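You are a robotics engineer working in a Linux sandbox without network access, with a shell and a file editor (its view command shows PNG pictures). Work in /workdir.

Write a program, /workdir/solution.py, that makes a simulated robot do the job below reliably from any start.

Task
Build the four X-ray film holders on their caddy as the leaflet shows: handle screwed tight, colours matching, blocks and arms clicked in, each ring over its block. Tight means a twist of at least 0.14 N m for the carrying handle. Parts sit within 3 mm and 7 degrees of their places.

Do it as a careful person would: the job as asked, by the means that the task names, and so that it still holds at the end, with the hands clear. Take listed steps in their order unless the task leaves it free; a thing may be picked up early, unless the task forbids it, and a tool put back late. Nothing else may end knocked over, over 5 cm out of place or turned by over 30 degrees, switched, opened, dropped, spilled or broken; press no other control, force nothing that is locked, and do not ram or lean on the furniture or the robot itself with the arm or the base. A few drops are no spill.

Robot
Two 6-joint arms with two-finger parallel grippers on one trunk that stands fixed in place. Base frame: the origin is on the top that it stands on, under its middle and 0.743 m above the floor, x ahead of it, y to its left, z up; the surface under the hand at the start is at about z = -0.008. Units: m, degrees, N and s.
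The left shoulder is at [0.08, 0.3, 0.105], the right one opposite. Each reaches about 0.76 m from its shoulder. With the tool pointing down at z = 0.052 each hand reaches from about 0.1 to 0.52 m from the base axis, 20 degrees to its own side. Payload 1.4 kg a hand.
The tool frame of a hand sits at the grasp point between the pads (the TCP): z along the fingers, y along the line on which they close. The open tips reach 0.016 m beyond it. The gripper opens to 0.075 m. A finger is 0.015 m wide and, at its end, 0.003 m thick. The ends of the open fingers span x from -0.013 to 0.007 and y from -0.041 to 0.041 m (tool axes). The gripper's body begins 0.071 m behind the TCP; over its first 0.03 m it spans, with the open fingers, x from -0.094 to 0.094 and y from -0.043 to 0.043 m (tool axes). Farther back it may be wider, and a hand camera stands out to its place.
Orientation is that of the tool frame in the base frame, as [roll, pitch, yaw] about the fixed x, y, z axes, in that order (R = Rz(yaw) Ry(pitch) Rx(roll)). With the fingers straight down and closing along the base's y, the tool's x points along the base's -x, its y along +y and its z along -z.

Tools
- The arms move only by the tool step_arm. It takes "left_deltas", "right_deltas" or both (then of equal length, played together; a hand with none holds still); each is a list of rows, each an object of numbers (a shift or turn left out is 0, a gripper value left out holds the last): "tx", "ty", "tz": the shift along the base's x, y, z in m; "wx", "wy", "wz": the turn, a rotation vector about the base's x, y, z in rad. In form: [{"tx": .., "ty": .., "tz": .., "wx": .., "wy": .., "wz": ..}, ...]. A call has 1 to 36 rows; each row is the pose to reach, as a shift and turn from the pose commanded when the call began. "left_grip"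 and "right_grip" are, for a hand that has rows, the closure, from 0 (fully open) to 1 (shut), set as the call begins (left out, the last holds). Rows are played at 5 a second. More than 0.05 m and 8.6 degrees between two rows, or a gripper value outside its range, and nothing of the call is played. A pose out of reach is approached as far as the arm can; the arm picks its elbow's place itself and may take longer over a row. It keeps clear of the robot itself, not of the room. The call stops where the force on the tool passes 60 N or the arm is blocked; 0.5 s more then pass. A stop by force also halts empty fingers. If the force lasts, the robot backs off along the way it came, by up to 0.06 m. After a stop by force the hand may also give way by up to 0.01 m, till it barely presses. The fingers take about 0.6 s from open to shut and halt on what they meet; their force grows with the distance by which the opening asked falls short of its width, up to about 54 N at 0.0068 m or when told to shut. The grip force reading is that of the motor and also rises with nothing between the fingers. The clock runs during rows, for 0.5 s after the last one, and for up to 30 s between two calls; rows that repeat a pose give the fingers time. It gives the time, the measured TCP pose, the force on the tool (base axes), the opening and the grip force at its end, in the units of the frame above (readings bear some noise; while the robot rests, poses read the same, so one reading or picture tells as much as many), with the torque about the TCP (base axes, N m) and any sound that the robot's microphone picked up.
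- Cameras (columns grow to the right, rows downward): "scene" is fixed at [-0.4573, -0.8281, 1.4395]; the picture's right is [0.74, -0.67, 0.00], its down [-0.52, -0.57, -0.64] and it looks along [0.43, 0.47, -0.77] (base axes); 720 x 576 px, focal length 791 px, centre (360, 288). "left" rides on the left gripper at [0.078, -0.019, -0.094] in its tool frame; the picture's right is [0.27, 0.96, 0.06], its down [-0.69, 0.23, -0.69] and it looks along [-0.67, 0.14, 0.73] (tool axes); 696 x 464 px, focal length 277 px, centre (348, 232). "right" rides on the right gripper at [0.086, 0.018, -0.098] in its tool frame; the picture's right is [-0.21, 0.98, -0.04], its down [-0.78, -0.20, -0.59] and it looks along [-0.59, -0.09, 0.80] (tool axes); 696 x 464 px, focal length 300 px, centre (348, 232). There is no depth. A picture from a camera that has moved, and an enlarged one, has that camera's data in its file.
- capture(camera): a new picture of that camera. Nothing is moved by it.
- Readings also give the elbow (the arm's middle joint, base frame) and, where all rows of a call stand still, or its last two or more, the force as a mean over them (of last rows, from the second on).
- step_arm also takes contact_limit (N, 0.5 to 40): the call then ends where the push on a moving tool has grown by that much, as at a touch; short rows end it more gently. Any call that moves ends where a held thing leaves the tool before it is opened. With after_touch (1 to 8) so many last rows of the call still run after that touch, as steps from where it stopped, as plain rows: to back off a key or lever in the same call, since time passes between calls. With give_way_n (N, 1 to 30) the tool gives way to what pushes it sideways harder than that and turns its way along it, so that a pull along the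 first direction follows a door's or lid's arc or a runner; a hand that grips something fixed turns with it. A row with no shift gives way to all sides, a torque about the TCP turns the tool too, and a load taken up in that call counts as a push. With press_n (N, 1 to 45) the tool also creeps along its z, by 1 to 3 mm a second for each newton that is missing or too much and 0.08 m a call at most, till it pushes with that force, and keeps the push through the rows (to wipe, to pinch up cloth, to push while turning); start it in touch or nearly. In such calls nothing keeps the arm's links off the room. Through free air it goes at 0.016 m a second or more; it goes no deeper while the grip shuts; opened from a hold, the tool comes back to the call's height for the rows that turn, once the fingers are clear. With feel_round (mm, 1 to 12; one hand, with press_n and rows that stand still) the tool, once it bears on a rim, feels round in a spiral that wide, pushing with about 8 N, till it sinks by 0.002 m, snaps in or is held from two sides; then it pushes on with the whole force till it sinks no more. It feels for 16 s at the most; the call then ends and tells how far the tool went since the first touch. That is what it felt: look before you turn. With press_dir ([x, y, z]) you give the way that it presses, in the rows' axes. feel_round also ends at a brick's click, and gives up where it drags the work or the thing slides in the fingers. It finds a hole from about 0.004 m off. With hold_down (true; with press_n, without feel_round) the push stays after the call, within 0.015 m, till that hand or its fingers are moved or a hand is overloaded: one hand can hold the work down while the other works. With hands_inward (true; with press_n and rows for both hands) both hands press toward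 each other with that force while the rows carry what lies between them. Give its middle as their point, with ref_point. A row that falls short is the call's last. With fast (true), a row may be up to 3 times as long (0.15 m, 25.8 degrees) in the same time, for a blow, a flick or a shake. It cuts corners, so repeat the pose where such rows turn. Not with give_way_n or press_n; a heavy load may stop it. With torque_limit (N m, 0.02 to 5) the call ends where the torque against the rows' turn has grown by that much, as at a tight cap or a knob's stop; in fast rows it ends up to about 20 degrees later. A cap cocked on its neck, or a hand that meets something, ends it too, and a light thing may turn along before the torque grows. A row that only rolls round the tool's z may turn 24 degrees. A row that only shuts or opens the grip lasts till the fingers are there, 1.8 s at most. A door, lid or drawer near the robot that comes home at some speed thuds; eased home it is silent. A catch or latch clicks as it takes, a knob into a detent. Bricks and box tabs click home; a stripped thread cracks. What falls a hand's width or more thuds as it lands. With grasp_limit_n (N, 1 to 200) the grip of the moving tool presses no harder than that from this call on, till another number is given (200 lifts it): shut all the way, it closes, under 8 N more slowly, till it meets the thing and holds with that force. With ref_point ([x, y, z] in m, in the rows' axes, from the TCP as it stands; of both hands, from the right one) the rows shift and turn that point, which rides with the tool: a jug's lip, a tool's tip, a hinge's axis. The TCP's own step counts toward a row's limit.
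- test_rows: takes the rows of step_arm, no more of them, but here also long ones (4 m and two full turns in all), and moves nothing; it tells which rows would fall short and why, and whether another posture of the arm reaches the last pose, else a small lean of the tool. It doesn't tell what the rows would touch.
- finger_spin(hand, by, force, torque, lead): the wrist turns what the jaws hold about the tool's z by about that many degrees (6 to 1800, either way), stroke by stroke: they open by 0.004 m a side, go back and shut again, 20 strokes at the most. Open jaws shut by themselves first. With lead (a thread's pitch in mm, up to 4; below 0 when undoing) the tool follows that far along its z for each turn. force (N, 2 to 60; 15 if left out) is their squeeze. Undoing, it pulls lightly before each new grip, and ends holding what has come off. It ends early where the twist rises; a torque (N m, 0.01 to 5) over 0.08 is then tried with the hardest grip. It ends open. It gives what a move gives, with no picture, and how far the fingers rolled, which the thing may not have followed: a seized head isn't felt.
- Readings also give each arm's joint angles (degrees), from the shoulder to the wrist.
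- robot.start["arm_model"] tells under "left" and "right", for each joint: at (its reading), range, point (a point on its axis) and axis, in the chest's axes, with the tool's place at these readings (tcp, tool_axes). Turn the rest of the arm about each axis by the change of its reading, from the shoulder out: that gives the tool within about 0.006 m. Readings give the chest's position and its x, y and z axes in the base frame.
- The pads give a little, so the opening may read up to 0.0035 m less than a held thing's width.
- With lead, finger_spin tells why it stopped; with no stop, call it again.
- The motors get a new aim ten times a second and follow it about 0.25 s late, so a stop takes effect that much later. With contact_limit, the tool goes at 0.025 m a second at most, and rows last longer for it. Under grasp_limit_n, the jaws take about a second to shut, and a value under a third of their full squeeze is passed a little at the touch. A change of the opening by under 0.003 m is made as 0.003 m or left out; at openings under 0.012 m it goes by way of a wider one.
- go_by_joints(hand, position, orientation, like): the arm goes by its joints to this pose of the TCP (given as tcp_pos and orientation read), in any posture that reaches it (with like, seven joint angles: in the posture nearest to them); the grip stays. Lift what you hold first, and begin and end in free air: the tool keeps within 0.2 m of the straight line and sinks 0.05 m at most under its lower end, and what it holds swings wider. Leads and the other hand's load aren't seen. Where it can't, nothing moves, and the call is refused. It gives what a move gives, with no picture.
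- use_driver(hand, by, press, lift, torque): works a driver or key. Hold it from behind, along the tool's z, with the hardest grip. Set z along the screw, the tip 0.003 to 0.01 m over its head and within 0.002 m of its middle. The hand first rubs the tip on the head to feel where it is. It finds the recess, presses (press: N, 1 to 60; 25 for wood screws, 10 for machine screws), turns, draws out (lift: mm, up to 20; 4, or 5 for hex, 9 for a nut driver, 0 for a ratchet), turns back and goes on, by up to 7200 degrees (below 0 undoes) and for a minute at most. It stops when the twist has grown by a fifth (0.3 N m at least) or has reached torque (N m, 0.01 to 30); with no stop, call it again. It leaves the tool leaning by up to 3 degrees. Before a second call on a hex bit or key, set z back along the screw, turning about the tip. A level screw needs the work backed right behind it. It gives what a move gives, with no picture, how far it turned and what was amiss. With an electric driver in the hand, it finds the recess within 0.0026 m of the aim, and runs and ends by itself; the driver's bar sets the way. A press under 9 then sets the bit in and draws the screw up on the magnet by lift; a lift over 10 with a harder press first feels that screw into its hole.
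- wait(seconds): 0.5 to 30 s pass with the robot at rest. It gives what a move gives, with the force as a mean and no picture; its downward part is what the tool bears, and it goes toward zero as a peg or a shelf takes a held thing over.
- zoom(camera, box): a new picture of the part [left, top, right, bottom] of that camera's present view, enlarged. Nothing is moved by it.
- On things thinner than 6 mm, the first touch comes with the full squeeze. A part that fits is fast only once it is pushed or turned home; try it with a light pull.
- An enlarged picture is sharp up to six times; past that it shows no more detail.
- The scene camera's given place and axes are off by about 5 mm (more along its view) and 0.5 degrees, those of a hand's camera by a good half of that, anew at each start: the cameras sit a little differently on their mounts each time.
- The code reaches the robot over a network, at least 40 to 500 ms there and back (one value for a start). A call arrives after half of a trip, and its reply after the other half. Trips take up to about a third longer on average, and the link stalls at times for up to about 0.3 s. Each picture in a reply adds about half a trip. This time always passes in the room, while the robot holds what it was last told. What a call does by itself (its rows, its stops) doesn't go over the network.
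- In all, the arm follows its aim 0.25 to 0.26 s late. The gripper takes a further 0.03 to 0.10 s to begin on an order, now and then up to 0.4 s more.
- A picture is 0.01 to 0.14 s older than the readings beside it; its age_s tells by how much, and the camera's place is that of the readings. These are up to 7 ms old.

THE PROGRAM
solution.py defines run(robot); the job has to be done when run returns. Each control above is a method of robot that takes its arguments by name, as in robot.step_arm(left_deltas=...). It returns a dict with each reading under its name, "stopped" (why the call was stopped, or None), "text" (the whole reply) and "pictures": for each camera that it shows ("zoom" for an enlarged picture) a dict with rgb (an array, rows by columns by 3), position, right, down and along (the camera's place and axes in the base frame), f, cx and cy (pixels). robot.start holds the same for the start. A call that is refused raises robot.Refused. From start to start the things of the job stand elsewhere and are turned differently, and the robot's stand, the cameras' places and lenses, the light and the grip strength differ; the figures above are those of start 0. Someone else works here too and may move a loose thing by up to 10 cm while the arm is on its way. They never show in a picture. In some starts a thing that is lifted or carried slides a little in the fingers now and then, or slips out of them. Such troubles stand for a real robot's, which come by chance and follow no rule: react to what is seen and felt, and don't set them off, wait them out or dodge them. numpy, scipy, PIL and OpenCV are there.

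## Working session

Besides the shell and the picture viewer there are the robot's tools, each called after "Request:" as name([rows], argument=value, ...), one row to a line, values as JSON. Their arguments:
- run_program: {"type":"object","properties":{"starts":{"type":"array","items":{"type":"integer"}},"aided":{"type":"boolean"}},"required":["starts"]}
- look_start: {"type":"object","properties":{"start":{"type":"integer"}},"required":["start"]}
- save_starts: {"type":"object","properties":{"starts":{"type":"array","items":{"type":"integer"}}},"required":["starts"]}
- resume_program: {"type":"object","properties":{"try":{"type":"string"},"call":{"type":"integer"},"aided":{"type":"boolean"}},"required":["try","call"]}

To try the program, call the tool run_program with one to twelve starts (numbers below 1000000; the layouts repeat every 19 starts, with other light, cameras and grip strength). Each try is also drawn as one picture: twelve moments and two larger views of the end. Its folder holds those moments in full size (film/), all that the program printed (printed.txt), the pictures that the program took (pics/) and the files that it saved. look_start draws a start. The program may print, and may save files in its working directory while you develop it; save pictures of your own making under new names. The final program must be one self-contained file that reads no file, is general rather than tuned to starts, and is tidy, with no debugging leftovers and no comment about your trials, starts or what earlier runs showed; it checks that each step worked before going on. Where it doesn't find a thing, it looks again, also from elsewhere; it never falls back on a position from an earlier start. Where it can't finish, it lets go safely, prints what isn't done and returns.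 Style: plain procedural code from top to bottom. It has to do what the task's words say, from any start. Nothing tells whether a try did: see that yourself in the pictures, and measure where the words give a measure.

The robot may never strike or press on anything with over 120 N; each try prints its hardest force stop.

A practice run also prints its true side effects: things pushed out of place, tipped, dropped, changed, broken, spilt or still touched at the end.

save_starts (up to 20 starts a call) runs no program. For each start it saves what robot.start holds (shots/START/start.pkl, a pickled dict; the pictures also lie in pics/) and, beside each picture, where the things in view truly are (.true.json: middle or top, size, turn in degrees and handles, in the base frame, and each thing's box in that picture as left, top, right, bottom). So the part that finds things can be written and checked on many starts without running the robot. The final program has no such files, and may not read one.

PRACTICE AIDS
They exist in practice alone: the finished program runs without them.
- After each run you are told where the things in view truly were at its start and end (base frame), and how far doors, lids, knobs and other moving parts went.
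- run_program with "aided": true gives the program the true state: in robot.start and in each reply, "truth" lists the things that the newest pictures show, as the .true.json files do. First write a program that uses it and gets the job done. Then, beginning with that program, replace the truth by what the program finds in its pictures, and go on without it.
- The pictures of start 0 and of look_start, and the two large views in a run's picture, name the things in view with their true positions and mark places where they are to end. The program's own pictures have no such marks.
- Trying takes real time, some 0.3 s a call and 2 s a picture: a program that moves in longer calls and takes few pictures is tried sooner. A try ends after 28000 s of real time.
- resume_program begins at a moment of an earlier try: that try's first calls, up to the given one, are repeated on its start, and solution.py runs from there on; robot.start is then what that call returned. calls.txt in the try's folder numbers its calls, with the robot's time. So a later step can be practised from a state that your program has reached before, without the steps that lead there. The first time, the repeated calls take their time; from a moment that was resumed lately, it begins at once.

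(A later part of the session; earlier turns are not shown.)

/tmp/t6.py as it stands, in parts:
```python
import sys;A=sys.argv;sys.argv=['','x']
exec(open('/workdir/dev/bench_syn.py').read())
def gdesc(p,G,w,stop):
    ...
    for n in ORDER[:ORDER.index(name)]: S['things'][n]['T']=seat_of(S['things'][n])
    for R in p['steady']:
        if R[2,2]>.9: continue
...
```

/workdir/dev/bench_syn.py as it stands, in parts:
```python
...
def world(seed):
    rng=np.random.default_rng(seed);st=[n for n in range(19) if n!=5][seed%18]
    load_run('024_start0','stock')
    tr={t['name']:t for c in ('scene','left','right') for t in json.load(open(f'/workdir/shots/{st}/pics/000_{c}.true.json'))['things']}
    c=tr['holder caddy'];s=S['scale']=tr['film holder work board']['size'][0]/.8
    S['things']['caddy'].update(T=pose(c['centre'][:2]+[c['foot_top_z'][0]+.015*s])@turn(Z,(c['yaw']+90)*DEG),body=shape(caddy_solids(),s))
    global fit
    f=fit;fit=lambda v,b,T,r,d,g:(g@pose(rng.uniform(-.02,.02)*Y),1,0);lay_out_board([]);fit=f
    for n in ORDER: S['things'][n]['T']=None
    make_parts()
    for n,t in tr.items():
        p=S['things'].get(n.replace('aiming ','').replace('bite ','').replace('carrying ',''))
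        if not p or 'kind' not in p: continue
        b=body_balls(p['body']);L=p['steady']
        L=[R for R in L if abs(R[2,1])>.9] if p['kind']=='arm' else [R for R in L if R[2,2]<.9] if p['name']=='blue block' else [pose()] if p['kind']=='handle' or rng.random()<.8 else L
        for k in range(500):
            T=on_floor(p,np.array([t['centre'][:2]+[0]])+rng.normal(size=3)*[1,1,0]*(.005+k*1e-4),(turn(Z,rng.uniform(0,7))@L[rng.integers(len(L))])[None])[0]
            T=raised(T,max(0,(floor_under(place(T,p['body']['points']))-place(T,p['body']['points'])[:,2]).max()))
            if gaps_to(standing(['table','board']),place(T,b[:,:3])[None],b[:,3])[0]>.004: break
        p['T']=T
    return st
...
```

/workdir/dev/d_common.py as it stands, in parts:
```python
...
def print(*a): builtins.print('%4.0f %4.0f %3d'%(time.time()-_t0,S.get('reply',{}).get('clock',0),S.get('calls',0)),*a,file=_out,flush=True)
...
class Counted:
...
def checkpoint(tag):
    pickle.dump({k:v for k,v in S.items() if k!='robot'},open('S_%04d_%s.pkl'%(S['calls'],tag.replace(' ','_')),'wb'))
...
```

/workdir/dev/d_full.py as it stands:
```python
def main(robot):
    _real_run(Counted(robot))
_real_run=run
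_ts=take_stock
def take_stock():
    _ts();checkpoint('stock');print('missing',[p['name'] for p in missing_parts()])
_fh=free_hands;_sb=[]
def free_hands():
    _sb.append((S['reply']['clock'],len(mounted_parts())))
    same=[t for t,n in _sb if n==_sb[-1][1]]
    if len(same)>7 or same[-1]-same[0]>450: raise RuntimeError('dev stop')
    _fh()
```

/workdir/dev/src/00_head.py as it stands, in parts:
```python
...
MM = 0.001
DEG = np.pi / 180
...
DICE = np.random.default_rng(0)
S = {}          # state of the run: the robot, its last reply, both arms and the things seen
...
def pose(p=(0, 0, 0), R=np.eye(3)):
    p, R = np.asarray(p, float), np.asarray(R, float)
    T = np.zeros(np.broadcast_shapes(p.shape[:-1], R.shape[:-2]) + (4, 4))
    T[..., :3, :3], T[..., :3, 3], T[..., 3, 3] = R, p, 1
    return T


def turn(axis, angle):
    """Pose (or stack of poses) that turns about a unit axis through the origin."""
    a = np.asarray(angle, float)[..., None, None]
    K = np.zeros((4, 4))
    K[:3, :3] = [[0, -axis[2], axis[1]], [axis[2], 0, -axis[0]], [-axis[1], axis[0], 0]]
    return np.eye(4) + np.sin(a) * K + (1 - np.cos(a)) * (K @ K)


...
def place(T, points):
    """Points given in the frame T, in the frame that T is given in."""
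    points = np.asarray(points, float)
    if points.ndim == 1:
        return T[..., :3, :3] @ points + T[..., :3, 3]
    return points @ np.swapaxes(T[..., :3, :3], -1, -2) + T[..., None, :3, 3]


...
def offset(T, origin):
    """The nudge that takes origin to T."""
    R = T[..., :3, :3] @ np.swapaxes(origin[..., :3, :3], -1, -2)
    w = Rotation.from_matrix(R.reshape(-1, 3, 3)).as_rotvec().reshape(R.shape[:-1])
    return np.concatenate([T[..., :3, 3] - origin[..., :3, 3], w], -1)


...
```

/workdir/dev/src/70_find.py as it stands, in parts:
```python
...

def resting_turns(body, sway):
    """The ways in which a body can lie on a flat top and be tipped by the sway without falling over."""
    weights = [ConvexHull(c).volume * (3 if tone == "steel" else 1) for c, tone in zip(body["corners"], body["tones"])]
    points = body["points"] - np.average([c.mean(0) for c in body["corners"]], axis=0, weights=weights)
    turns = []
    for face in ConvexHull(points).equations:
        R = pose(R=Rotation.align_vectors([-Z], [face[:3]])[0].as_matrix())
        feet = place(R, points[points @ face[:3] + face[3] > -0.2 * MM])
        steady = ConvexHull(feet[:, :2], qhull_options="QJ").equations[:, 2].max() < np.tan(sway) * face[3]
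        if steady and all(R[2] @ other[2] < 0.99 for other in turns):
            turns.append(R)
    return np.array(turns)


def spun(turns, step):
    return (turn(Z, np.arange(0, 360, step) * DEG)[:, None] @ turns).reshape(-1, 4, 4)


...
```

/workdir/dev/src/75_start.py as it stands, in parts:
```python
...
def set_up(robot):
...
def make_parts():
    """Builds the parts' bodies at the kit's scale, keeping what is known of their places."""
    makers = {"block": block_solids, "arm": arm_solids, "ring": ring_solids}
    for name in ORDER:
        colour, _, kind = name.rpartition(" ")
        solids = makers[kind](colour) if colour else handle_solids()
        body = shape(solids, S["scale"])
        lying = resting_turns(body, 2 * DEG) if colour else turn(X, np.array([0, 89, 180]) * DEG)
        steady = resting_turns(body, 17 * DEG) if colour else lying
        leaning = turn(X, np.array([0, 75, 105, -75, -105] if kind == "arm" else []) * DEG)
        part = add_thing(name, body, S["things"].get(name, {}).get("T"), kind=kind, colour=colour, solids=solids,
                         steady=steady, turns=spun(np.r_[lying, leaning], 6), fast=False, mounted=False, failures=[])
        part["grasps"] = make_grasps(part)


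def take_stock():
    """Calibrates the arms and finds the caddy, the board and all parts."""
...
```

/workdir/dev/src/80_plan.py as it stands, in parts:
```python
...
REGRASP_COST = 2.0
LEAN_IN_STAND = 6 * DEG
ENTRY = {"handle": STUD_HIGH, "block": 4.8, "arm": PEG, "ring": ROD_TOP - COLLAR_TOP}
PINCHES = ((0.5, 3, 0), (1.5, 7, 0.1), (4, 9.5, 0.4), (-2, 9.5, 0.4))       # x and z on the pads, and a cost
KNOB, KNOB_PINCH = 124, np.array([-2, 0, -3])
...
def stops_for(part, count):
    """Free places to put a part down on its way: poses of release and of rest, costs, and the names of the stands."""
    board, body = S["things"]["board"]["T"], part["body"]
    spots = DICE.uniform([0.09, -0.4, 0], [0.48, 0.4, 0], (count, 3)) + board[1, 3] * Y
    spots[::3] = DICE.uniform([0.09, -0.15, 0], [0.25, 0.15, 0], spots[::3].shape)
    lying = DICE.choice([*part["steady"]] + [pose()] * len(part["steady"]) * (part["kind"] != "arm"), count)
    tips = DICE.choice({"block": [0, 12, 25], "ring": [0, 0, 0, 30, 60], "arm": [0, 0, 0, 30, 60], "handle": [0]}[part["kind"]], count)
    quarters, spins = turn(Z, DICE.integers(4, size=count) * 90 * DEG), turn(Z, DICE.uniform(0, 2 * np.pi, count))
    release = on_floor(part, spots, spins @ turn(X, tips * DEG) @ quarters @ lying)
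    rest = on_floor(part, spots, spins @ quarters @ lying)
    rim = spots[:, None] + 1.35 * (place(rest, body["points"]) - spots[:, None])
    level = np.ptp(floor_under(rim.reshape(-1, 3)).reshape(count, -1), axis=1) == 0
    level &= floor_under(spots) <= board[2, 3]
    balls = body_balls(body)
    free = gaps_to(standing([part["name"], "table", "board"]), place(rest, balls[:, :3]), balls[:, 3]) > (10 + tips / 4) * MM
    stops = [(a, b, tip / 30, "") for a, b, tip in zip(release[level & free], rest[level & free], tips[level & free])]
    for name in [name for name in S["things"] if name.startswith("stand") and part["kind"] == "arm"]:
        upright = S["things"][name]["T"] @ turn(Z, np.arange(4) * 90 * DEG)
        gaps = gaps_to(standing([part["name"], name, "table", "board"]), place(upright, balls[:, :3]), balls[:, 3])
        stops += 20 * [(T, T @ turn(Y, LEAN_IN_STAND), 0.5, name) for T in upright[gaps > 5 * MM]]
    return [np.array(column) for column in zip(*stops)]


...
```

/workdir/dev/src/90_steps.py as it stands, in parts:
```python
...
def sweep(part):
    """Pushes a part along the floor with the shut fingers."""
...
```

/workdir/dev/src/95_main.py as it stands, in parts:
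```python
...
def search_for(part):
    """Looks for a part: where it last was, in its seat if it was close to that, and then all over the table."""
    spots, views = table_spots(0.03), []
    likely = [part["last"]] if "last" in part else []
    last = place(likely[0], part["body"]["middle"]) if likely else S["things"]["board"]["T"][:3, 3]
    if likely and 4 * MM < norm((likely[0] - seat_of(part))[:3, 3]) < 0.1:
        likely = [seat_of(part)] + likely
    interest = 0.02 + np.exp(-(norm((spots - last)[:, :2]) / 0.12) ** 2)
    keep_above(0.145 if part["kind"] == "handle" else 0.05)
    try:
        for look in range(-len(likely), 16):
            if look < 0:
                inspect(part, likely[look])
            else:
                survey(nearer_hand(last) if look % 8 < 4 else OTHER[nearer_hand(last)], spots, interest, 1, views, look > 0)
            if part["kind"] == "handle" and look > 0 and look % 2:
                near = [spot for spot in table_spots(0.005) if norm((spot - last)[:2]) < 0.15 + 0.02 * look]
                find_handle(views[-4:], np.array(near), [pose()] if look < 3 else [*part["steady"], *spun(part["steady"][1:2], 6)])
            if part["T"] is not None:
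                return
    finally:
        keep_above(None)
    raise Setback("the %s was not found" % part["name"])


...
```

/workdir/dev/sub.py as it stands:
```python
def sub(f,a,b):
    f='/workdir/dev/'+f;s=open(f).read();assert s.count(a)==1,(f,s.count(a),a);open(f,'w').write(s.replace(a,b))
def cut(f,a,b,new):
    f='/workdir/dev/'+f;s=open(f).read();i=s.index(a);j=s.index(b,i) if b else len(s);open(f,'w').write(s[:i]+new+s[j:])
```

```bash
cd /workdir/dev; python3 - <<'EOF'
from sub import *
cut('src/70_find.py','def resting_turns','def spun','''def resting_turns(body):
    """The ways in which a body can lie on a flat top, and how far it can be tipped from each without falling over."""
    weights = [ConvexHull(c).volume * (3 if tone == "steel" else 1) for c, tone in zip(body["corners"], body["tones"])]
    points = body["points"] - np.average([c.mean(0) for c in body["corners"]], axis=0, weights=weights)
    turns, sways = [], []
    for face in ConvexHull(points).equations:
        R = pose(R=Rotation.align_vectors([-Z], [face[:3]])[0].as_matrix())
        feet = place(R, points[points @ face[:3] + face[3] > -0.2 * MM])
        sway = np.arctan(ConvexHull(feet[:, :2], qhull_options="QJ").equations[:, 2].max() / face[3])
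        if sway > 2 * DEG and all(R[2] @ other[2] < 0.99 for other in turns):
            turns.append(R)
            sways.append(sway)
    return np.array(turns), np.array(sways)


''')
sub('src/75_start.py','''        lying = resting_turns(body, 2 * DEG) if colour else turn(X, np.array([0, 89, 180]) * DEG)
        steady = resting_turns(body, 17 * DEG) if colour else lying
''','''        lying, sways = resting_turns(body) if colour else (turn(X, np.array([0, 89, 180]) * DEG), np.array([18, 3, 8]) * DEG)
''')
sub('src/75_start.py','steady=steady, turns','lying=lying, sways=sways, turns')
sub('src/95_main.py','''[*part["steady"], *spun(part["steady"][1:2], 6)]''','''[*part["lying"], *spun(part["lying"][1:2], 6)]''')
cut('src/80_plan.py','    lying = DICE.choice([*part["steady"]]','    quarters, spins','''    share = (part["sways"] + 10 * DEG) ** 2
    ways = DICE.choice(len(share), count, p=share / share.sum())
    lying, wobbly = part["lying"][ways], part["sways"][ways] < 17 * DEG
    tips = DICE.choice(TIPPED_AT_RELEASE[part["kind"]], count) * ~wobbly
    tips *= (tips * DEG < part["sways"][ways] - 5 * DEG) | (part["kind"] == "arm")
''')
sub('src/80_plan.py','''    stops = [(a, b, tip / 30, "") for a, b, tip in zip(release[level & free], rest[level & free], tips[level & free])]
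''','''    costs = tips / 30 + wobbly * 12 * DEG / part["sways"][ways]
    stops = [(release[k], rest[k], costs[k], "") for k in np.flatnonzero(level & free)]
''')
sub('src/80_plan.py','''LEAN_IN_STAND = 6 * DEG
''','''LEAN_IN_STAND = 6 * DEG
TIPPED_AT_RELEASE = {"handle": [0], "block": [0, 12, 25, 36], "arm": [0, 0, 0, 30, 60], "ring": [0, 0, 0, 30, 60, 75]}
''')
sub('bench_syn.py',"L=p['steady']","L=p['lying'][p['sways']>17*DEG]")
EOF
sed -i "s/p\['steady'\]/p['lying'][p['sways']>17*DEG]/" /tmp/t6.py
(python3 /tmp/t6.py 3,4,5 'blue block' > /tmp/o1 2>&1 &  python3 /tmp/t6.py 6 'red block' > /tmp/o2 2>&1; python3 /tmp/t6.py 4,5,6 'yellow ring' >> /tmp/o2 2>&1; wait); cat /tmp/o1 /tmp/o2
```

```text
3 96 2s w13 -21>+39 tbl(20,27,t36>0) [0.2 3.4] | w13 +7>+7 SEAT [0.0 0.0]
3 96 2s w13 -21>+50 tbl(9,12,t25>0) [0.1 3.4] | w13 +7>+7 SEAT [0.0 0.0]
3 99 6s w26 +36>+36 tbl(11,-10,t0>99) [0.7 7.7] | w20 -24>+39 tbl(18,8,t36>0) [0.4 3.9] | w13 +7>+7 SEAT [0.0 0.0]
3 129 17s w26 +13>-38 tbl(21,23,t0>180) [0.6 13.2] | w26 -30>+49 tbl(25,22,t12>99) [0.7 7.8] | w20 -17>+46 tbl(15,5,t36>0) [0.4 3.9] | w13 +15>+15 SEAT [0.0 0.2]
4 96 5s w32 +0>+0 tbl(21,-8,t0>96) [0.4 6.0] | w13 -29>+42 tbl(14,-8,t25>0) [0.3 3.0] | w13 +0>+0 SEAT [0.0 0.0]
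4 96 1s w13 -21>+50 tbl(22,-8,t25>0) [0.1 3.1] | w13 +7>+7 SEAT [0.0 0.0]
4 99 1s w20 -24>+39 tbl(9,13,t36>0) [0.4 3.8] | w13 +7>+7 SEAT [0.1 0.0]
4 129 23s w20 +6>+18 tbl(12,-12,t12>129) [0.7 22.4] | w26 -21>+30 tbl(14,-3,t0>180) [0.6 13.2] | w26 +52>-28 tbl(23,35,t0>99) [1.6 7.9] | w20 +39>-35 tbl(21,21,t25>0) [0.5 3.4] | w20 -15>-15 SEAT [0.0 0.1]
5 96 4s w32 +0>+0 tbl(23,-4,t0>96) [0.4 6.6] | w13 -29>+42 tbl(16,-9,t25>0) [0.1 3.2] | w13 +0>+0 SEAT [0.0 0.0]
5 96 1s w13 -29>+42 tbl(14,15,t25>0) [0.1 3.1] | w13 +0>+0 SEAT [0.0 0.0]
5 99 1s w20 -24>+39 tbl(24,-8,t36>0) [0.4 3.8] | w13 +0>+0 SEAT [0.0 0.0]
5 129 13s w26 -21>+30 tbl(9,14,t0>180) [0.6 14.3] | w26 +45>-36 tbl(26,-16,t0>99) [0.8 8.3] | w20 -32>+42 tbl(12,9,t25>0) [0.5 3.3] | w13 +0>+0 SEAT [0.0 0.0]
Traceback (most recent call last):
  File "/tmp/t6.py", line 7, in <module>
    world(seed);name=A[2];p=S['things'][name];xy=place(p['T'],p['body']['middle'])[:2]
                                                 ~~~~~^^^^^^^^^^^^^^^^^^^^^^^^^^^^
  File "/workdir/dev/src/00_head.py", line 57, in place
    return T[..., :3, :3] @ points + T[..., :3, 3]
           ~^^^^^^^^^^^^^
TypeError: 'NoneType' object is not subscriptable
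4 173 15s w14 -1>-1 tbl(40,-13,t0>173) [0.4 10.6] | w14 +38>-60 tbl(25,-12,t75>0) [0.5 6.8] | w14 +30>+30 SEAT [0.6 0.4]
5 173 6s w14 +38>-60 tbl(17,-6,t75>0) [0.5 6.3] | w14 +30>+30 SEAT [0.7 0.4]
6 173 13s w14 -23>+75 tbl(12,-9,t75>0) [2.5 9.5] | w14 -22>-22 SEAT [0.5 0.8]
```

```bash
cd /workdir/dev; cat > d_sweep.py <<'EOF'
def main(robot):
    robot=Counted(robot);set_up(robot);take_stock();checkpoint('stock')
    for n in ('blue block','red ring','blue arm','green block'):
        p=S['things'][n];print(n)
        try:
            if p['T'] is None: search_for(p)
            was=p['T'];sweep(p);search_for(p);print('moved',offset(p['T'],was)*U6)
        except Setback as e: print('SETBACK',e)
EOF
./mk d_sweep.py
```

```text
(no output)
```

Request:
run_program(starts=[0], aided=true)

```text
start 0: the program ran to its end; ended at 282 s after 134 calls; force stops 0; side effects: none; picture: runs/027_start0/film.png
truly, at the start (base frame, m): blue aiming ring middle [0.439, 0.355, 0.007], turned -138.0 degrees; yellow aiming ring middle [0.406, -0.342, 0.007], turned 7.0 degrees; red aiming ring middle [0.178, 0.389, 0.004], turned 93.0 degrees; green aiming ring middle [0.274, -0.374, 0.006], turned -88.0 degrees; carrying handle middle [0.375, 0.196, 0.064], turned 35.0 degrees; blue bite block middle [0.172, 0.293, 0.007], turned 154.0 degrees; blue aiming arm middle [0.472, 0.261, 0.004], turned 175.0 degrees; yellow bite block middle [0.319, -0.224, 0.015], turned -146.0 degrees; yellow aiming arm middle [0.487, -0.374, 0.004], turned 83.0 degrees; red bite block middle [0.27, 0.284, 0.015], turned 26.0 degrees; red aiming arm middle [0.331, 0.423, 0.003], turned -143.0 degrees; green bite block middle [0.075, -0.144, 0.008], turned 168.0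 degrees; green aiming arm middle [0.498, -0.241, 0.004], turned -176.0 degrees; holder caddy middle [0.341, 0.046, 0.013], turned -89.0 degrees; film holder work board middle [0.341, 0.019, 0.003], turned -89.0 degrees; leaflet middle [0.605, 0.036, 0.125], turned -88.0 degrees
truly, at the end (base frame, m): blue aiming ring middle [0.439, 0.355, 0.007], turned -138.0 degrees; yellow aiming ring middle [0.406, -0.342, 0.007], turned 7.0 degrees; red aiming ring middle [0.158, 0.478, -0.001], turned 63.0 degrees; green aiming ring middle [0.274, -0.374, 0.006], turned -88.0 degrees; carrying handle middle [0.375, 0.196, 0.064], turned 35.0 degrees; blue bite block middle [0.176, 0.269, 0.008], turned 140.0 degrees; blue aiming arm middle [0.473, 0.201, 0.004], turned -178.0 degrees; yellow aiming arm middle [0.487, -0.374, 0.004], turned 83.0 degrees; red bite block middle [0.27, 0.284, 0.015], turned 26.0 degrees; red aiming arm middle [0.331, 0.423, 0.003], turned -143.0 degrees; green bite block middle [0.075, -0.144, 0.008], turned 168.0 degrees; green aiming arm middle [0.498, -0.241, 0.004], turned -176.0 degrees; film holder work board middle [0.341, 0.019, 0.003], turned -89.0 degrees; holder caddy middle [0.341, 0.046, 0.013], turned -89.0 degrees
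```

```bash
cd /workdir/dev; sed -n '/blue block$/,$p' ../runs/027_start0/log.txt | tr -s ' ' | cut -c1-150; grep -n "handle" ../runs/027_start0/log.txt | tr -s ' '
```

```text
 132 173 94 blue block
 134 173 94 sweep left [182.18 319.4 6.36] [ -0. -85. 0.] [-0.08 -0.23 -0.97]
 142 188 96 line [-1.12 0.62 -0.37] [-0.75 0.21 0.51 -0.52 0.5 -0.96] [ 1.08 -2.37 -2.7 5.06 -1.7 1.68]
 156 204 103 fit ['blue block'] 0.02 0.00 [173.5 222.49 3.67] up [-0.02 -0.98 0.2 ]
 159 208 106 fit ['blue block'] 0.96 0.50 [172.35 258.47 5.12] up [ 0.01 -0.97 0.26]
 159 208 106 moved [ -0.48 -21.28 0.81 3.06 -2.27 -14.22]
 159 208 106 red ring
 160 208 106 sweep left [182.02 370.9 3.51] [ 0. 85. 0.] [ 0.29 -0.61 -0.74]
 166 218 108 line [-0.79 -1.52 0.44] [-0.4 0.67 0.26 -0.6 0.58 -0.58] [ 1.06 -2.75 -1.94 4.67 -1.72 1.65]
 179 232 115 fit ['red ring'] 0.03 0.00 [188.5 486.16 0.58] up [-0.02 -0.1 0.99]
 182 236 118 fit ['red ring'] 0.97 0.88 [183.79 510.11 -6.6 ] up [-0. -0.01 1. ]
 182 236 118 moved [ -0.83 85.83 -3.24 2.93 9.01 -29.48]
 182 236 118 blue arm
 183 236 118 sweep left [475.56 270.94 11.35] [ -0. -85. 0.] [ 0.17 0.05 -0.99]
 188 246 120 line [-1.13 0.8 -0.14] [-0.56 0.49 0.21 -0.41 0.66 -0.7 ] [ 1.11 -1.21 -2.44 3.65 -1.7 1.71]
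 212 261 127 fit ['blue arm'] 0.15 0.00 [391.79 108.36 45.17] up [ 0.01 -0.01 1. ]
 214 264 129 fit ['blue arm'] 0.93 0.00 [465.15 158.82 9.91] up [-0.26 -0.97 -0.03]
 217 268 131 fit ['blue arm'] 0.94 0.00 [464.73 159.22 11.25] up [-0.26 -0.96 -0.03]
 217 268 131 moved [ 8.6 -65.15 -3.02 3.03 -1.45 7.83]
 217 268 131 green block
 219 268 131 sweep right [ 55.83 -164.56 6.89] [60.1 60.1 0. ] [ 0. 0.15 -0.99]
 226 275 133 !! row 23 (row 23: the arm would meet the robot's body; short by 0.015 m and 6.0 degrees)
right joints allow a t
 226 281 134 sync right
 226 282 134 SETBACK the right arm did not get where it was sent
9: 40 54 27 fit ['handle'] 0.85 0.00 [381.06 196.41 -1.63] up [-0.01 -0. 1. ]
10: 47 68 30 fit ['handle'] 0.85 0.00 [380.89 197.46 1.18] up [ 0. -0.01 1. ]
11: 50 71 32 fit ['handle'] 0.81 0.00 [381.89 196.23 -0.89] up [-0. -0. 1.]
```

```bash
cd /workdir/dev; ./mk d_full.py; cat > chk <<'EOF'
#!/bin/sh
# short outcome of runs: snaps, mounted, clock
for d in /workdir/runs/$1*; do echo "$(basename $d) snaps $(grep -c "heard.*snap" $d/log.txt) plans $(grep -c ' plan ' $d/log.txt) setbacks $(grep -c SETBACK $d/log.txt) last: $(grep -E '^ *[0-9]+ +[0-9]+ +[0-9]+ (handle|[a-z]+ (block|arm|ring))$' $d/log.txt | tail -n1 | tr -s ' ')"; done
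EOF
chmod +x chk
```

```text
(no output)
```

Request:
run_program(starts=[0,1,2,6,7,8], aided=true)

```text
start 0: the program ran to its end; ended at 1382 s after 613 calls; force stops 0; side effects: none; picture: runs/028_start0/film.png
truly, at the start (base frame, m): blue aiming ring middle [0.439, 0.355, 0.007], turned -138.0 degrees; yellow aiming ring middle [0.406, -0.342, 0.007], turned 7.0 degrees; red aiming ring middle [0.178, 0.389, 0.004], turned 93.0 degrees; green aiming ring middle [0.274, -0.374, 0.006], turned -88.0 degrees; carrying handle middle [0.375, 0.196, 0.064], turned 35.0 degrees; blue bite block middle [0.172, 0.293, 0.007], turned 154.0 degrees; blue aiming arm middle [0.472, 0.261, 0.004], turned 175.0 degrees; yellow bite block middle [0.319, -0.224, 0.015], turned -146.0 degrees; yellow aiming arm middle [0.487, -0.374, 0.004], turned 83.0 degrees; red bite block middle [0.27, 0.284, 0.015], turned 26.0 degrees; red aiming arm middle [0.331, 0.423, 0.003], turned -143.0 degrees; green bite block middle [0.075, -0.144, 0.008], turned 168.0 degrees; green aiming arm middle [0.498, -0.241, 0.004], turned -176.0 degrees; holder caddy middle [0.341, 0.046, 0.013], turned -89.0 degrees; film holder work board middle [0.341, 0.019, 0.003], turned -89.0 degrees; leaflet middle [0.605, 0.036, 0.125], turned -88.0 degrees
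truly, at the end (base frame, m): blue aiming ring middle [0.385, 0.11, 0.098], turned 90.0 degrees; yellow aiming ring middle [0.388, -0.016, 0.098], turned -89.0 degrees; red aiming ring middle [0.294, 0.108, 0.098], turned 91.0 degrees; green aiming ring middle [0.297, -0.018, 0.098], turned -89.0 degrees; carrying handle middle [0.341, 0.046, 0.078], turned -80.0 degrees; blue bite block middle [0.385, 0.1, 0.029], turned -88.0 degrees; blue aiming arm middle [0.385, 0.127, 0.084], turned -90.0 degrees; yellow bite block middle [0.387, -0.006, 0.029], turned -89.0 degrees; yellow aiming arm middle [0.388, -0.033, 0.084], turned -89.0 degrees; red bite block middle [0.294, 0.098, 0.029], turned -89.0 degrees; red aiming arm middle [0.294, 0.125, 0.084], turned -89.0 degrees; green bite block middle [0.296, -0.008, 0.029], turned -89.0 degrees; green aiming arm middle [0.297, -0.035, 0.084], turned -89.0 degrees; holder caddy middle [0.341, 0.046, 0.013], turned -89.0 degrees

start 1: the program ran to its end; ended at 1399 s after 727 calls; force stops 0; side effects: none; picture: runs/028_start1/film.png
truly, at the start (base frame, m): blue aiming ring middle [0.518, 0.293, 0.005], turned 174.0 degrees; yellow aiming ring middle [0.371, -0.449, 0.001], turned -174.0 degrees; red aiming ring middle [0.151, -0.4, 0.002], turned -175.0 degrees; green aiming ring middle [0.281, 0.299, 0.005], turned 164.0 degrees; carrying handle middle [0.402, 0.107, 0.06], turned -148.0 degrees; blue bite block middle [0.169, 0.09, 0.002], turned 47.0 degrees; blue aiming arm middle [0.351, 0.205, 0.005], turned -1.0 degrees; yellow bite block middle [0.474, -0.382, 0.006], turned 82.0 degrees; yellow aiming arm middle [0.379, -0.368, 0.005], turned 32.0 degrees; red bite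 block middle [0.161, 0.182, 0.006], turned 176.0 degrees; red aiming arm middle [0.455, 0.218, 0.005], turned -11.0 degrees; green bite block middle [0.215, -0.211, 0.013], turned -102.0 degrees; green aiming arm middle [0.308, -0.185, 0.005], turned -126.0 degrees; leaflet middle [0.603, -0.112, 0.124], turned -99.0 degrees; film holder work board middle [0.348, -0.042, 0.002], turned -97.0 degrees; holder caddy middle [0.351, -0.016, 0.011], turned -97.0 degrees
truly, at the end (base frame, m): blue aiming ring middle [0.403, 0.038, 0.093], turned 83.0 degrees; yellow aiming ring middle [0.388, -0.082, 0.093], turned -97.0 degrees; red aiming ring middle [0.316, 0.05, 0.093], turned 83.0 degrees; green aiming ring middle [0.301, -0.071, 0.093], turned -98.0 degrees; carrying handle middle [0.352, -0.016, 0.073], turned 86.0 degrees; blue bite block middle [0.402, 0.029, 0.026], turned -97.0 degrees; blue aiming arm middle [0.405, 0.054, 0.08], turned -97.0 degrees; yellow bite block middle [0.389, -0.073, 0.026], turned -98.0 degrees; yellow aiming arm middle [0.385, -0.098, 0.08], turned -97.0 degrees; red bite block middle [0.315, 0.04, 0.026], turned -97.0 degrees; red aiming arm middle [0.318, 0.065, 0.08], turned -97.0 degrees; green bite block middle [0.302, -0.061, 0.026], turned -98.0 degrees; green aiming arm middle [0.298, -0.087, 0.08], turned -98.0 degrees; leaflet middle [0.603, -0.112, 0.124], turned -99.0 degrees

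start 2: the program ran to its end; ended at 1272 s after 650 calls; force stops 0; side effects: none; picture: runs/028_start2/film.png
truly, at the start (base frame, m): blue aiming ring middle [0.237, -0.21, 0.012], turned -98.0 degrees; yellow aiming ring middle [0.432, -0.303, 0.011], turned 109.0 degrees; red aiming ring middle [0.163, 0.38, 0.004], turned 6.0 degrees; green aiming ring middle [0.337, 0.458, 0.012], turned -91.0 degrees; carrying handle middle [0.4, 0.267, 0.071], turned -7.0 degrees; blue bite block middle [0.29, 0.404, 0.017], turned -40.0 degrees; blue aiming arm middle [0.347, -0.233, 0.013], turned -134.0 degrees; yellow bite block middle [0.425, -0.226, 0.021], turned -116.0 degrees; yellow aiming arm middle [0.322, 0.327, 0.013], turned -165.0 degrees; red bite block middle [0.179, 0.171, 0.017], turned -37.0 degrees; red aiming arm middle [0.513, 0.4, 0.01], turned -16.0 degrees; green bite block middle [0.161, -0.034, 0.013], turned 25.0 degrees; green aiming arm middle [0.519, -0.171, 0.008], turned 149.0 degrees; holder caddy middle [0.356, 0.134, 0.018], turned -91.0 degrees; film holder work board middle [0.356, 0.106, 0.009], turned -91.0 degrees; goods tray middle [0.351, -0.231, -0.113], turned -97.0 degrees
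truly, at the end (base frame, m): blue aiming ring middle [0.405, 0.197, 0.106], turned 89.0 degrees; yellow aiming ring middle [0.402, 0.068, 0.106], turned -92.0 degrees; red aiming ring middle [0.311, 0.199, 0.106], turned 89.0 degrees; green aiming ring middle [0.309, 0.069, 0.106], turned -92.0 degrees; carrying handle middle [0.357, 0.133, 0.085], turned -83.0 degrees; blue bite block middle [0.404, 0.187, 0.035], turned -91.0 degrees; blue aiming arm middle [0.405, 0.214, 0.092], turned -91.0 degrees; yellow bite block middle [0.402, 0.078, 0.035], turned -91.0 degrees; yellow aiming arm middle [0.401, 0.051, 0.092], turned -92.0 degrees; red bite block middle [0.311, 0.189, 0.035], turned -91.0 degrees; red aiming arm middle [0.311, 0.216, 0.092], turned -91.0 degrees; green bite block middle [0.309, 0.079, 0.035], turned -91.0 degrees; green aiming arm middle [0.308, 0.052, 0.092], turned -92.0 degrees; holder caddy middle [0.357, 0.133, 0.018], turned -91.0 degrees; film holder work board middle [0.356, 0.106, 0.009], turned -91.0 degrees; leaflet middle [0.611, 0.101, 0.13], turned -91.0 degrees

start 6: the program ran to its end; ended at 1582 s after 726 calls; force stops 1, the hardest at 60 N; side effects: none; picture: runs/028_start6/film.png
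truly, at the start (base frame, m): blue aiming ring middle [0.364, 0.456, 0.003], turned 76.0 degrees; yellow aiming ring middle [0.376, -0.275, 0.006], turned -50.0 degrees; red aiming ring middle [0.209, 0.442, 0.003], turned -63.0 degrees; green aiming ring middle [0.23, -0.305, 0.006], turned 140.0 degrees; carrying handle middle [0.375, 0.205, 0.062], turned 155.0 degrees; blue bite block middle [0.183, 0.336, 0.011], turned 44.0 degrees; blue aiming arm middle [0.271, 0.419, 0.002], turned -137.0 degrees; yellow bite block middle [0.525, -0.211, 0.011], turned -118.0 degrees; yellow aiming arm middle [0.368, -0.347, -0.002], turned -115.0 degrees; red bite block middle [0.188, 0.15, 0.013], turned -43.0 degrees; red aiming arm middle [0.292, 0.265, 0.006], turned 124.0 degrees; green bite block middle [0.133, -0.133, 0.007], turned 10.0 degrees; green aiming arm middle [0.5, -0.353, -0.002], turned 74.0 degrees; holder caddy middle [0.344, 0.071, 0.011], turned -86.0 degrees; film holder work board middle [0.346, 0.044, 0.002], turned -86.0 degrees; leaflet middle [0.608, 0.048, 0.124], turned -85.0 degrees
truly, at the end (base frame, m): blue aiming ring middle [0.388, 0.139, 0.096], turned 93.0 degrees; yellow aiming ring middle [0.394, 0.015, 0.096], turned -88.0 degrees; red aiming ring middle [0.299, 0.135, 0.096], turned 92.0 degrees; green aiming ring middle [0.304, 0.011, 0.096], turned -88.0 degrees; carrying handle middle [0.346, 0.075, 0.076], turned 26.0 degrees; blue bite block middle [0.389, 0.13, 0.028], turned -87.0 degrees; blue aiming arm middle [0.387, 0.156, 0.082], turned -87.0 degrees; yellow bite block middle [0.393, 0.025, 0.028], turned -87.0 degrees; yellow aiming arm middle [0.394, -0.001, 0.082], turned -88.0 degrees; red bite block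 middle [0.299, 0.126, 0.028], turned -87.0 degrees; red aiming arm middle [0.298, 0.152, 0.082], turned -88.0 degrees; green bite block middle [0.303, 0.021, 0.028], turned -88.0 degrees; green aiming arm middle [0.304, -0.005, 0.082], turned -88.0 degrees; holder caddy middle [0.346, 0.075, 0.011], turned -87.0 degrees

start 7: the program ran to its end; ended at 720 s after 327 calls; force stops 0; side effects: none; picture: runs/028_start7/film.png
truly, at the start (base frame, m): blue aiming ring middle [0.316, 0.385, 0.003], turned 4.0 degrees; yellow aiming ring middle [0.276, 0.271, 0.006], turned -24.0 degrees; red aiming ring middle [0.423, -0.376, 0.006], turned -73.0 degrees; green aiming ring middle [0.228, -0.423, 0.003], turned -38.0 degrees; carrying handle middle [0.387, 0.147, 0.063], turned -118.0 degrees; blue bite block middle [0.196, 0.324, 0.007], turned -35.0 degrees; blue aiming arm middle [0.394, 0.388, 0.002], turned 146.0 degrees; yellow bite block middle [0.304, -0.283, 0.015], turned -9.0 degrees; yellow aiming arm middle [0.344, -0.298, 0.006], turned 176.0 degrees; red aiming arm middle [0.311, 0.17, 0.006], turned 18.0 degrees; green bite block middle [0.229, -0.198, 0.015], turned -73.0 degrees; green aiming arm middle [0.311, -0.148, 0.006], turned -95.0 degrees; film holder work board middle [0.346, -0.021, 0.002], turned -92.0 degrees; holder caddy middle [0.347, 0.006, 0.012], turned -92.0 degrees; leaflet middle [0.605, -0.044, 0.124], turned -91.0 degrees
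truly, at the end (base frame, m): blue aiming ring middle [0.316, 0.385, 0.003], turned 4.0 degrees; yellow aiming ring middle [0.276, 0.271, 0.006], turned -24.0 degrees; red aiming ring middle [0.423, -0.376, 0.006], turned -73.0 degrees; green aiming ring middle [0.228, -0.423, 0.003], turned -38.0 degrees; blue bite block middle [0.196, 0.324, 0.007], turned -35.0 degrees; blue aiming arm middle [0.394, 0.388, 0.002], turned 146.0 degrees; yellow bite block middle [0.304, -0.283, 0.015], turned -9.0 degrees; yellow aiming arm middle [0.344, -0.298, 0.006], turned 176.0 degrees; red bite block middle [0.237, 0.155, 0.015], turned -117.0 degrees; red aiming arm middle [0.311, 0.17, 0.006], turned 18.0 degrees; green bite block middle [0.229, -0.198, 0.015], turned -73.0 degrees; green aiming arm middle [0.311, -0.148, 0.006], turned -95.0 degrees; leaflet middle [0.605, -0.044, 0.124], turned -91.0 degrees; holder caddy middle [0.347, 0.006, 0.012], turned -92.0 degrees; film holder work board middle [0.346, -0.021, 0.002], turned -92.0 degrees
CRASH

start 8: the program ran to its end; ended at 1872 s after 860 calls; force stops 0; side effects: none; picture: runs/028_start8/film.png
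truly, at the start (base frame, m): blue aiming ring middle [0.451, 0.451, 0.011], turned -40.0 degrees; yellow aiming ring middle [0.489, -0.224, 0.011], turned -88.0 degrees; red aiming ring middle [0.232, 0.432, 0.011], turned 25.0 degrees; green aiming ring middle [0.249, -0.258, 0.011], turned -180.0 degrees; carrying handle middle [0.409, 0.285, 0.068], turned -126.0 degrees; blue bite block middle [0.288, 0.334, 0.016], turned 119.0 degrees; blue aiming arm middle [0.336, 0.501, 0.009], turned -102.0 degrees; yellow bite block middle [0.261, -0.113, 0.02], turned -75.0 degrees; yellow aiming arm middle [0.536, -0.132, 0.008], turned 164.0 degrees; red bite block middle [0.147, 0.227, 0.012], turned 58.0 degrees; red aiming arm middle [0.338, 0.362, 0.011], turned 15.0 degrees; green bite block middle [0.367, -0.252, 0.02], turned 79.0 degrees; green aiming arm middle [0.42, -0.149, 0.058], turned -87.0 degrees; holder caddy middle [0.36, 0.135, 0.017], turned -87.0 degrees; film holder work board middle [0.362, 0.108, 0.008], turned -87.0 degrees; leaflet middle [0.616, 0.123, 0.129], turned -87.0 degrees
truly, at the end (base frame, m): blue aiming ring middle [0.403, 0.199, 0.102], turned 94.0 degrees; yellow aiming ring middle [0.41, 0.074, 0.102], turned -88.0 degrees; red aiming ring middle [0.232, 0.432, 0.011], turned 25.0 degrees; green aiming ring middle [0.339, 0.043, 0.091], turned 28.0 degrees; carrying handle middle [0.361, 0.134, 0.082], turned 95.0 degrees; blue bite block middle [0.404, 0.189, 0.034], turned -86.0 degrees; blue aiming arm middle [0.402, 0.215, 0.089], turned -86.0 degrees; yellow bite block middle [0.409, 0.083, 0.034], turned -88.0 degrees; yellow aiming arm middle [0.41, 0.057, 0.089], turned -88.0 degrees; red bite block middle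 [0.313, 0.184, 0.034], turned -87.0 degrees; red aiming arm middle [0.312, 0.211, 0.089], turned -87.0 degrees; green bite block middle [0.319, 0.079, 0.034], turned -87.0 degrees; green aiming arm middle [0.32, 0.052, 0.089], turned -87.0 degrees; holder caddy middle [0.361, 0.134, 0.017], turned -87.0 degrees; film holder work board middle [0.362, 0.108, 0.008], turned -87.0 degrees; leaflet middle [0.616, 0.123, 0.129], turned -87.0 degrees
CRASH
```

```bash
cd /workdir/dev; ./chk 028; ./sb 028
```

```text
028_start0 snaps 8 plans 22 setbacks 1 last: 1675 1327 588 red ring
028_start1 snaps 7 plans 26 setbacks 3 last: 1630 1264 667 red ring
028_start2 snaps 8 plans 20 setbacks 1 last: 1609 1235 628 red ring
028_start6 snaps 8 plans 23 setbacks 4 last: 1892 1510 694 red ring
028_start7 snaps 0 plans 1 setbacks 5 last:  135 150 85 handle
028_start8 snaps 8 plans 23 setbacks 9 last: 1745 1350 622 green ring
# 028_start0 1733 1377 612 
 !! {'stopped': 'stopped in row 14 (left hand): torque grew by amount asked; commanded @151
 !! {'stopped': 'stopped in row 3 (left hand): torque grew by amount asked; commanded p @160
 tight 1628 0.08 0.54 @164
 S:blue block lies otherwise than it did @234
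# 028_start1 1787 1395 727 
 !! {'stopped': 'stopped in row 11 (left hand): torque grew by amount asked; commanded p @85
 !! {'stopped': 'stopped in row 5 (left hand): torque grew by amount asked; commanded p @145
 tight 1515 0.08 0.6 @148
 !! {'stopped': 'stopped in row 7 (right hand): arm was blocked; commanded pose is now @173
 !! {'stops so far': 1} @175,176,177,178,179,180,181,184,185,186,187,188,191,192,193,194,197,200,201,202,203,204
 !! {'heard': 'snap', 'stops so far': 1} @205
 !! {'stops so far': 1} @206,207,208,209,210,211,212,214,215,216,217,218,219,221,222,223,224,225,226,227,229,230,231,232,233,236,239,240,241,242,243
 !! {'heard': 'snap', 'stops so far': 1} @244
 !! {'stops so far': 1} @245,246,247,248,249,250,252,253,254,255,256,257,258,259,261,262,263,264,265,266,267,268
 S:blue block lies otherwise than it did @269
 !! {'stops so far': 1} @270,272,273,274,275,276,279,280,281,284,285,286,287,288,289
 !! {'heard': 'snap', 'stops so far': 1} @290
 !! {'stops so far': 1} @291,292,293,294,295,296,297,299,300,301,302,303,304,306,307,308,309,310,311,312,314,315,316,317,318,319,320,323,324,327,328,329,330,331,332,334,335,336,337,338,339,340,343,344,347,348,349,350,351,352,353,355,356,358,359,360
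 !! {'heard': 'snap', 'stops so far': 1} @361
 !! {'stops so far': 1} @362,363,364,365,367,368,369,370,371,372,373,376,377,378,381,382,383,384,385,386,388,389,390,391,392,395,396,397,400,403,404,405,408,409,410,411,412,413,414,416,418,419,420,421,422
 !! {'heard': 'snap', 'stops so far': 1} @423
 !! {'stops so far': 1} @424,425,426,427
 S:green arm is not where it was @428
 !! {'stops so far': 1} @429,430,432,434,435,437,438,439,440,441,442,443,444,447,448,451,452,453,454,455,456,457,458,460,461,462,463,464,465,466,467,470,471,472,473,476,477,478,479,480,481,482,484,485,487,488,489,490
 !! {'heard': 'snap', 'stops so far': 1} @491
 !! {'stops so far': 1} @492,493,494,495,497,498,499,500,501,502,503,504,505,507,508,509,510,511,512,514,515,516,517,518,519,520,523,524,525,528,529,530,533,534,535,536,537,538,540,541,542,543,544,545,548,549,550,551,554,555,556,557,558,559,560,562,563,565,566,567,568
 !! {'heard': 'snap', 'stops so far': 1} @569
 !! {'stops so far': 1} @570,571,572,573,575,576,577,578,579,580,581,582,583,586,587,590,591,592,593,594,596,597,599,600,601,602,603,604,605,606,607,610,611,612,615,618,619,620,621,622,624,626,627,628,629,630,631,632,633,635,636,637,638,639,640,641,643,644,645,646,647,648,649,650,653,656,657,658,659,662,663,664,665,666,668,670,671,672,673,674,675,676,677
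 S:red ring is not seen in fingers @678
 !! {'stops so far': 1} @679,680
 red ring is not seen in fingers @681
 !! {'stops so far': 1} @682,683,684,686,688,689,691,692,693,694,695,696,698,699,700,701,702,703,705,706,707,708,709,710,711,714,715,716,717,718,721,722,723,724,725,727
# 028_start2 1653 1270 649 
 !! {'stopped': 'stopped in row 3 (left hand): torque grew by amount asked; commanded p @150
 S:handle did not get tight @156
 !! {'stopped': 'stopped in row 3 (left hand): torque grew by amount asked; commanded p @168
 tight 7 0.1 0.53 @172
# 028_start6 1974 1578 726 
 !! {'stopped': 'stopped in row 16 (left hand): torque grew by amount asked; commanded p @86
 !! {'stopped': 'stopped in row 3 (left hand): torque grew by amount asked; commanded p @121
 S:handle did not get tight @127
 !! {'stopped': 'stopped in row 3 (left hand): torque grew by amount asked; commanded p @139
 tight 7 0.1 0.65 @143
 S:blue block lies otherwise than it did @231
 !! {'stopped': 'stopped in row 1 (left hand): force on tool passed its limit at 60 N ( @254
 !! {'stops so far': '1, hardest at 60 N'} @256,257,259,260,261,262,263,264,265
 S:blue block lies otherwise than it did @266
 !! {'stops so far': '1, hardest at 60 N'} @267,269,270,271,272,273,274,275,278,279,282,283,284,285,286,287,288,289,290,291,292,293,294,295,297,298,299,300,301,302,303,304,305,306,307,309,310,311,312,313,314,315,316,317,318,319,321,322,323,324,325,326,327,328,331,334,335,336,337
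 !! {'heard': 'snap', 'stops so far': '1, hardest at 60 N'} @338
 !! {'stops so far': '1, hardest at 60 N'} @339,340,341,342,343,344,345,348,349,350,351,352,353,354,356,357,358,359,360,361,362,364,365,366,367,368,369,370,373,374,375,376,377,380,381,382,383,386,387,388,389,390,391,393,394,395,396,397,398,401,402,403,406,407,408,409,410,411,412,414,415,417,418,419,420,421
 !! {'heard': 'snap', 'stops so far': '1, hardest at 60 N'} @422
 !! {'stops so far': '1, hardest at 60 N'} @423,424,425,426,428,429,430,431,432,435,436,437,440,441,442,443,444,445,447,448,449,450,451,452,455,456,457,458,461,462,463,464,465,466,467,469,470,472,473,474,475
 !! {'heard': 'snap', 'stops so far': '1, hardest at 60 N'} @476
 !! {'stops so far': '1, hardest at 60 N'} @477,478,479,480,482,483,484,485,486,487,488,490,491,492,493,494,495,496,497,499,500,501,502,503,504,505,508,509,512,513,514,517,518,519,522,523,524,525,526,527,529,530,531,532,533,534,537,538,539,542,543,544,545,546,547,548,550,551,553,554,555,556,557,558
 !! {'heard': 'snap', 'stops so far': '1, hardest at 60 N'} @559
 !! {'stops so far': '1, hardest at 60 N'} @560,561,562,563,565,566,567,568,569,570,571,574,575,576,579,580,583,584,585,586,587,588,589,590,591,592,594,596,597,598,599,600
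 !! {'heard': 'snap', 'stops so far': '1, hardest at 60 N'} @601
 !! {'stops so far': '1, hardest at 60 N'} @602,603,604,605,607,608,609,610,611,612,615,618,621,622,623,624,625,627,628,630,631,632,633,634,635,636
 S:caddy is not where it was @638
 !! {'stops so far': '1, hardest at 60 N'} @639,640,642,643,644,645,646,647,648,651,653,654,655,656,657,658,659,660,661,664,667,668,669,670,671,673,674,676,677,678,679,680,683,684,685,686,689,690,691,692,693,695,696,698,699,700,701,702,703,706,707,710,711,714,715,716,719,720,721,722,723,724,726
# 028_start7 
 S:left arm did not get where it was sent @103
 there is no place to put handle down @104
 S:handle was not found @156,215,273,327
 len(same)>7 or same[-1]-same[0]>450: raise RuntimeError('dev stop') @if
 dev stop @RuntimeError:
# 028_start8 
 !! {'stopped': 'stopped in row 16 (left hand): torque grew by amount asked; commanded @134
 tight 1290 0.08 0.49 @137
 S:there is no room for hand at yellow arm @313
 S:no clear way for left arm @351
 S:green ring is not where it was @624,661
 S:green ring was not found @700,740,780,820,860
 len(same)>7 or same[-1]-same[0]>450: raise RuntimeError('dev stop') @if
 dev stop @RuntimeError:
```

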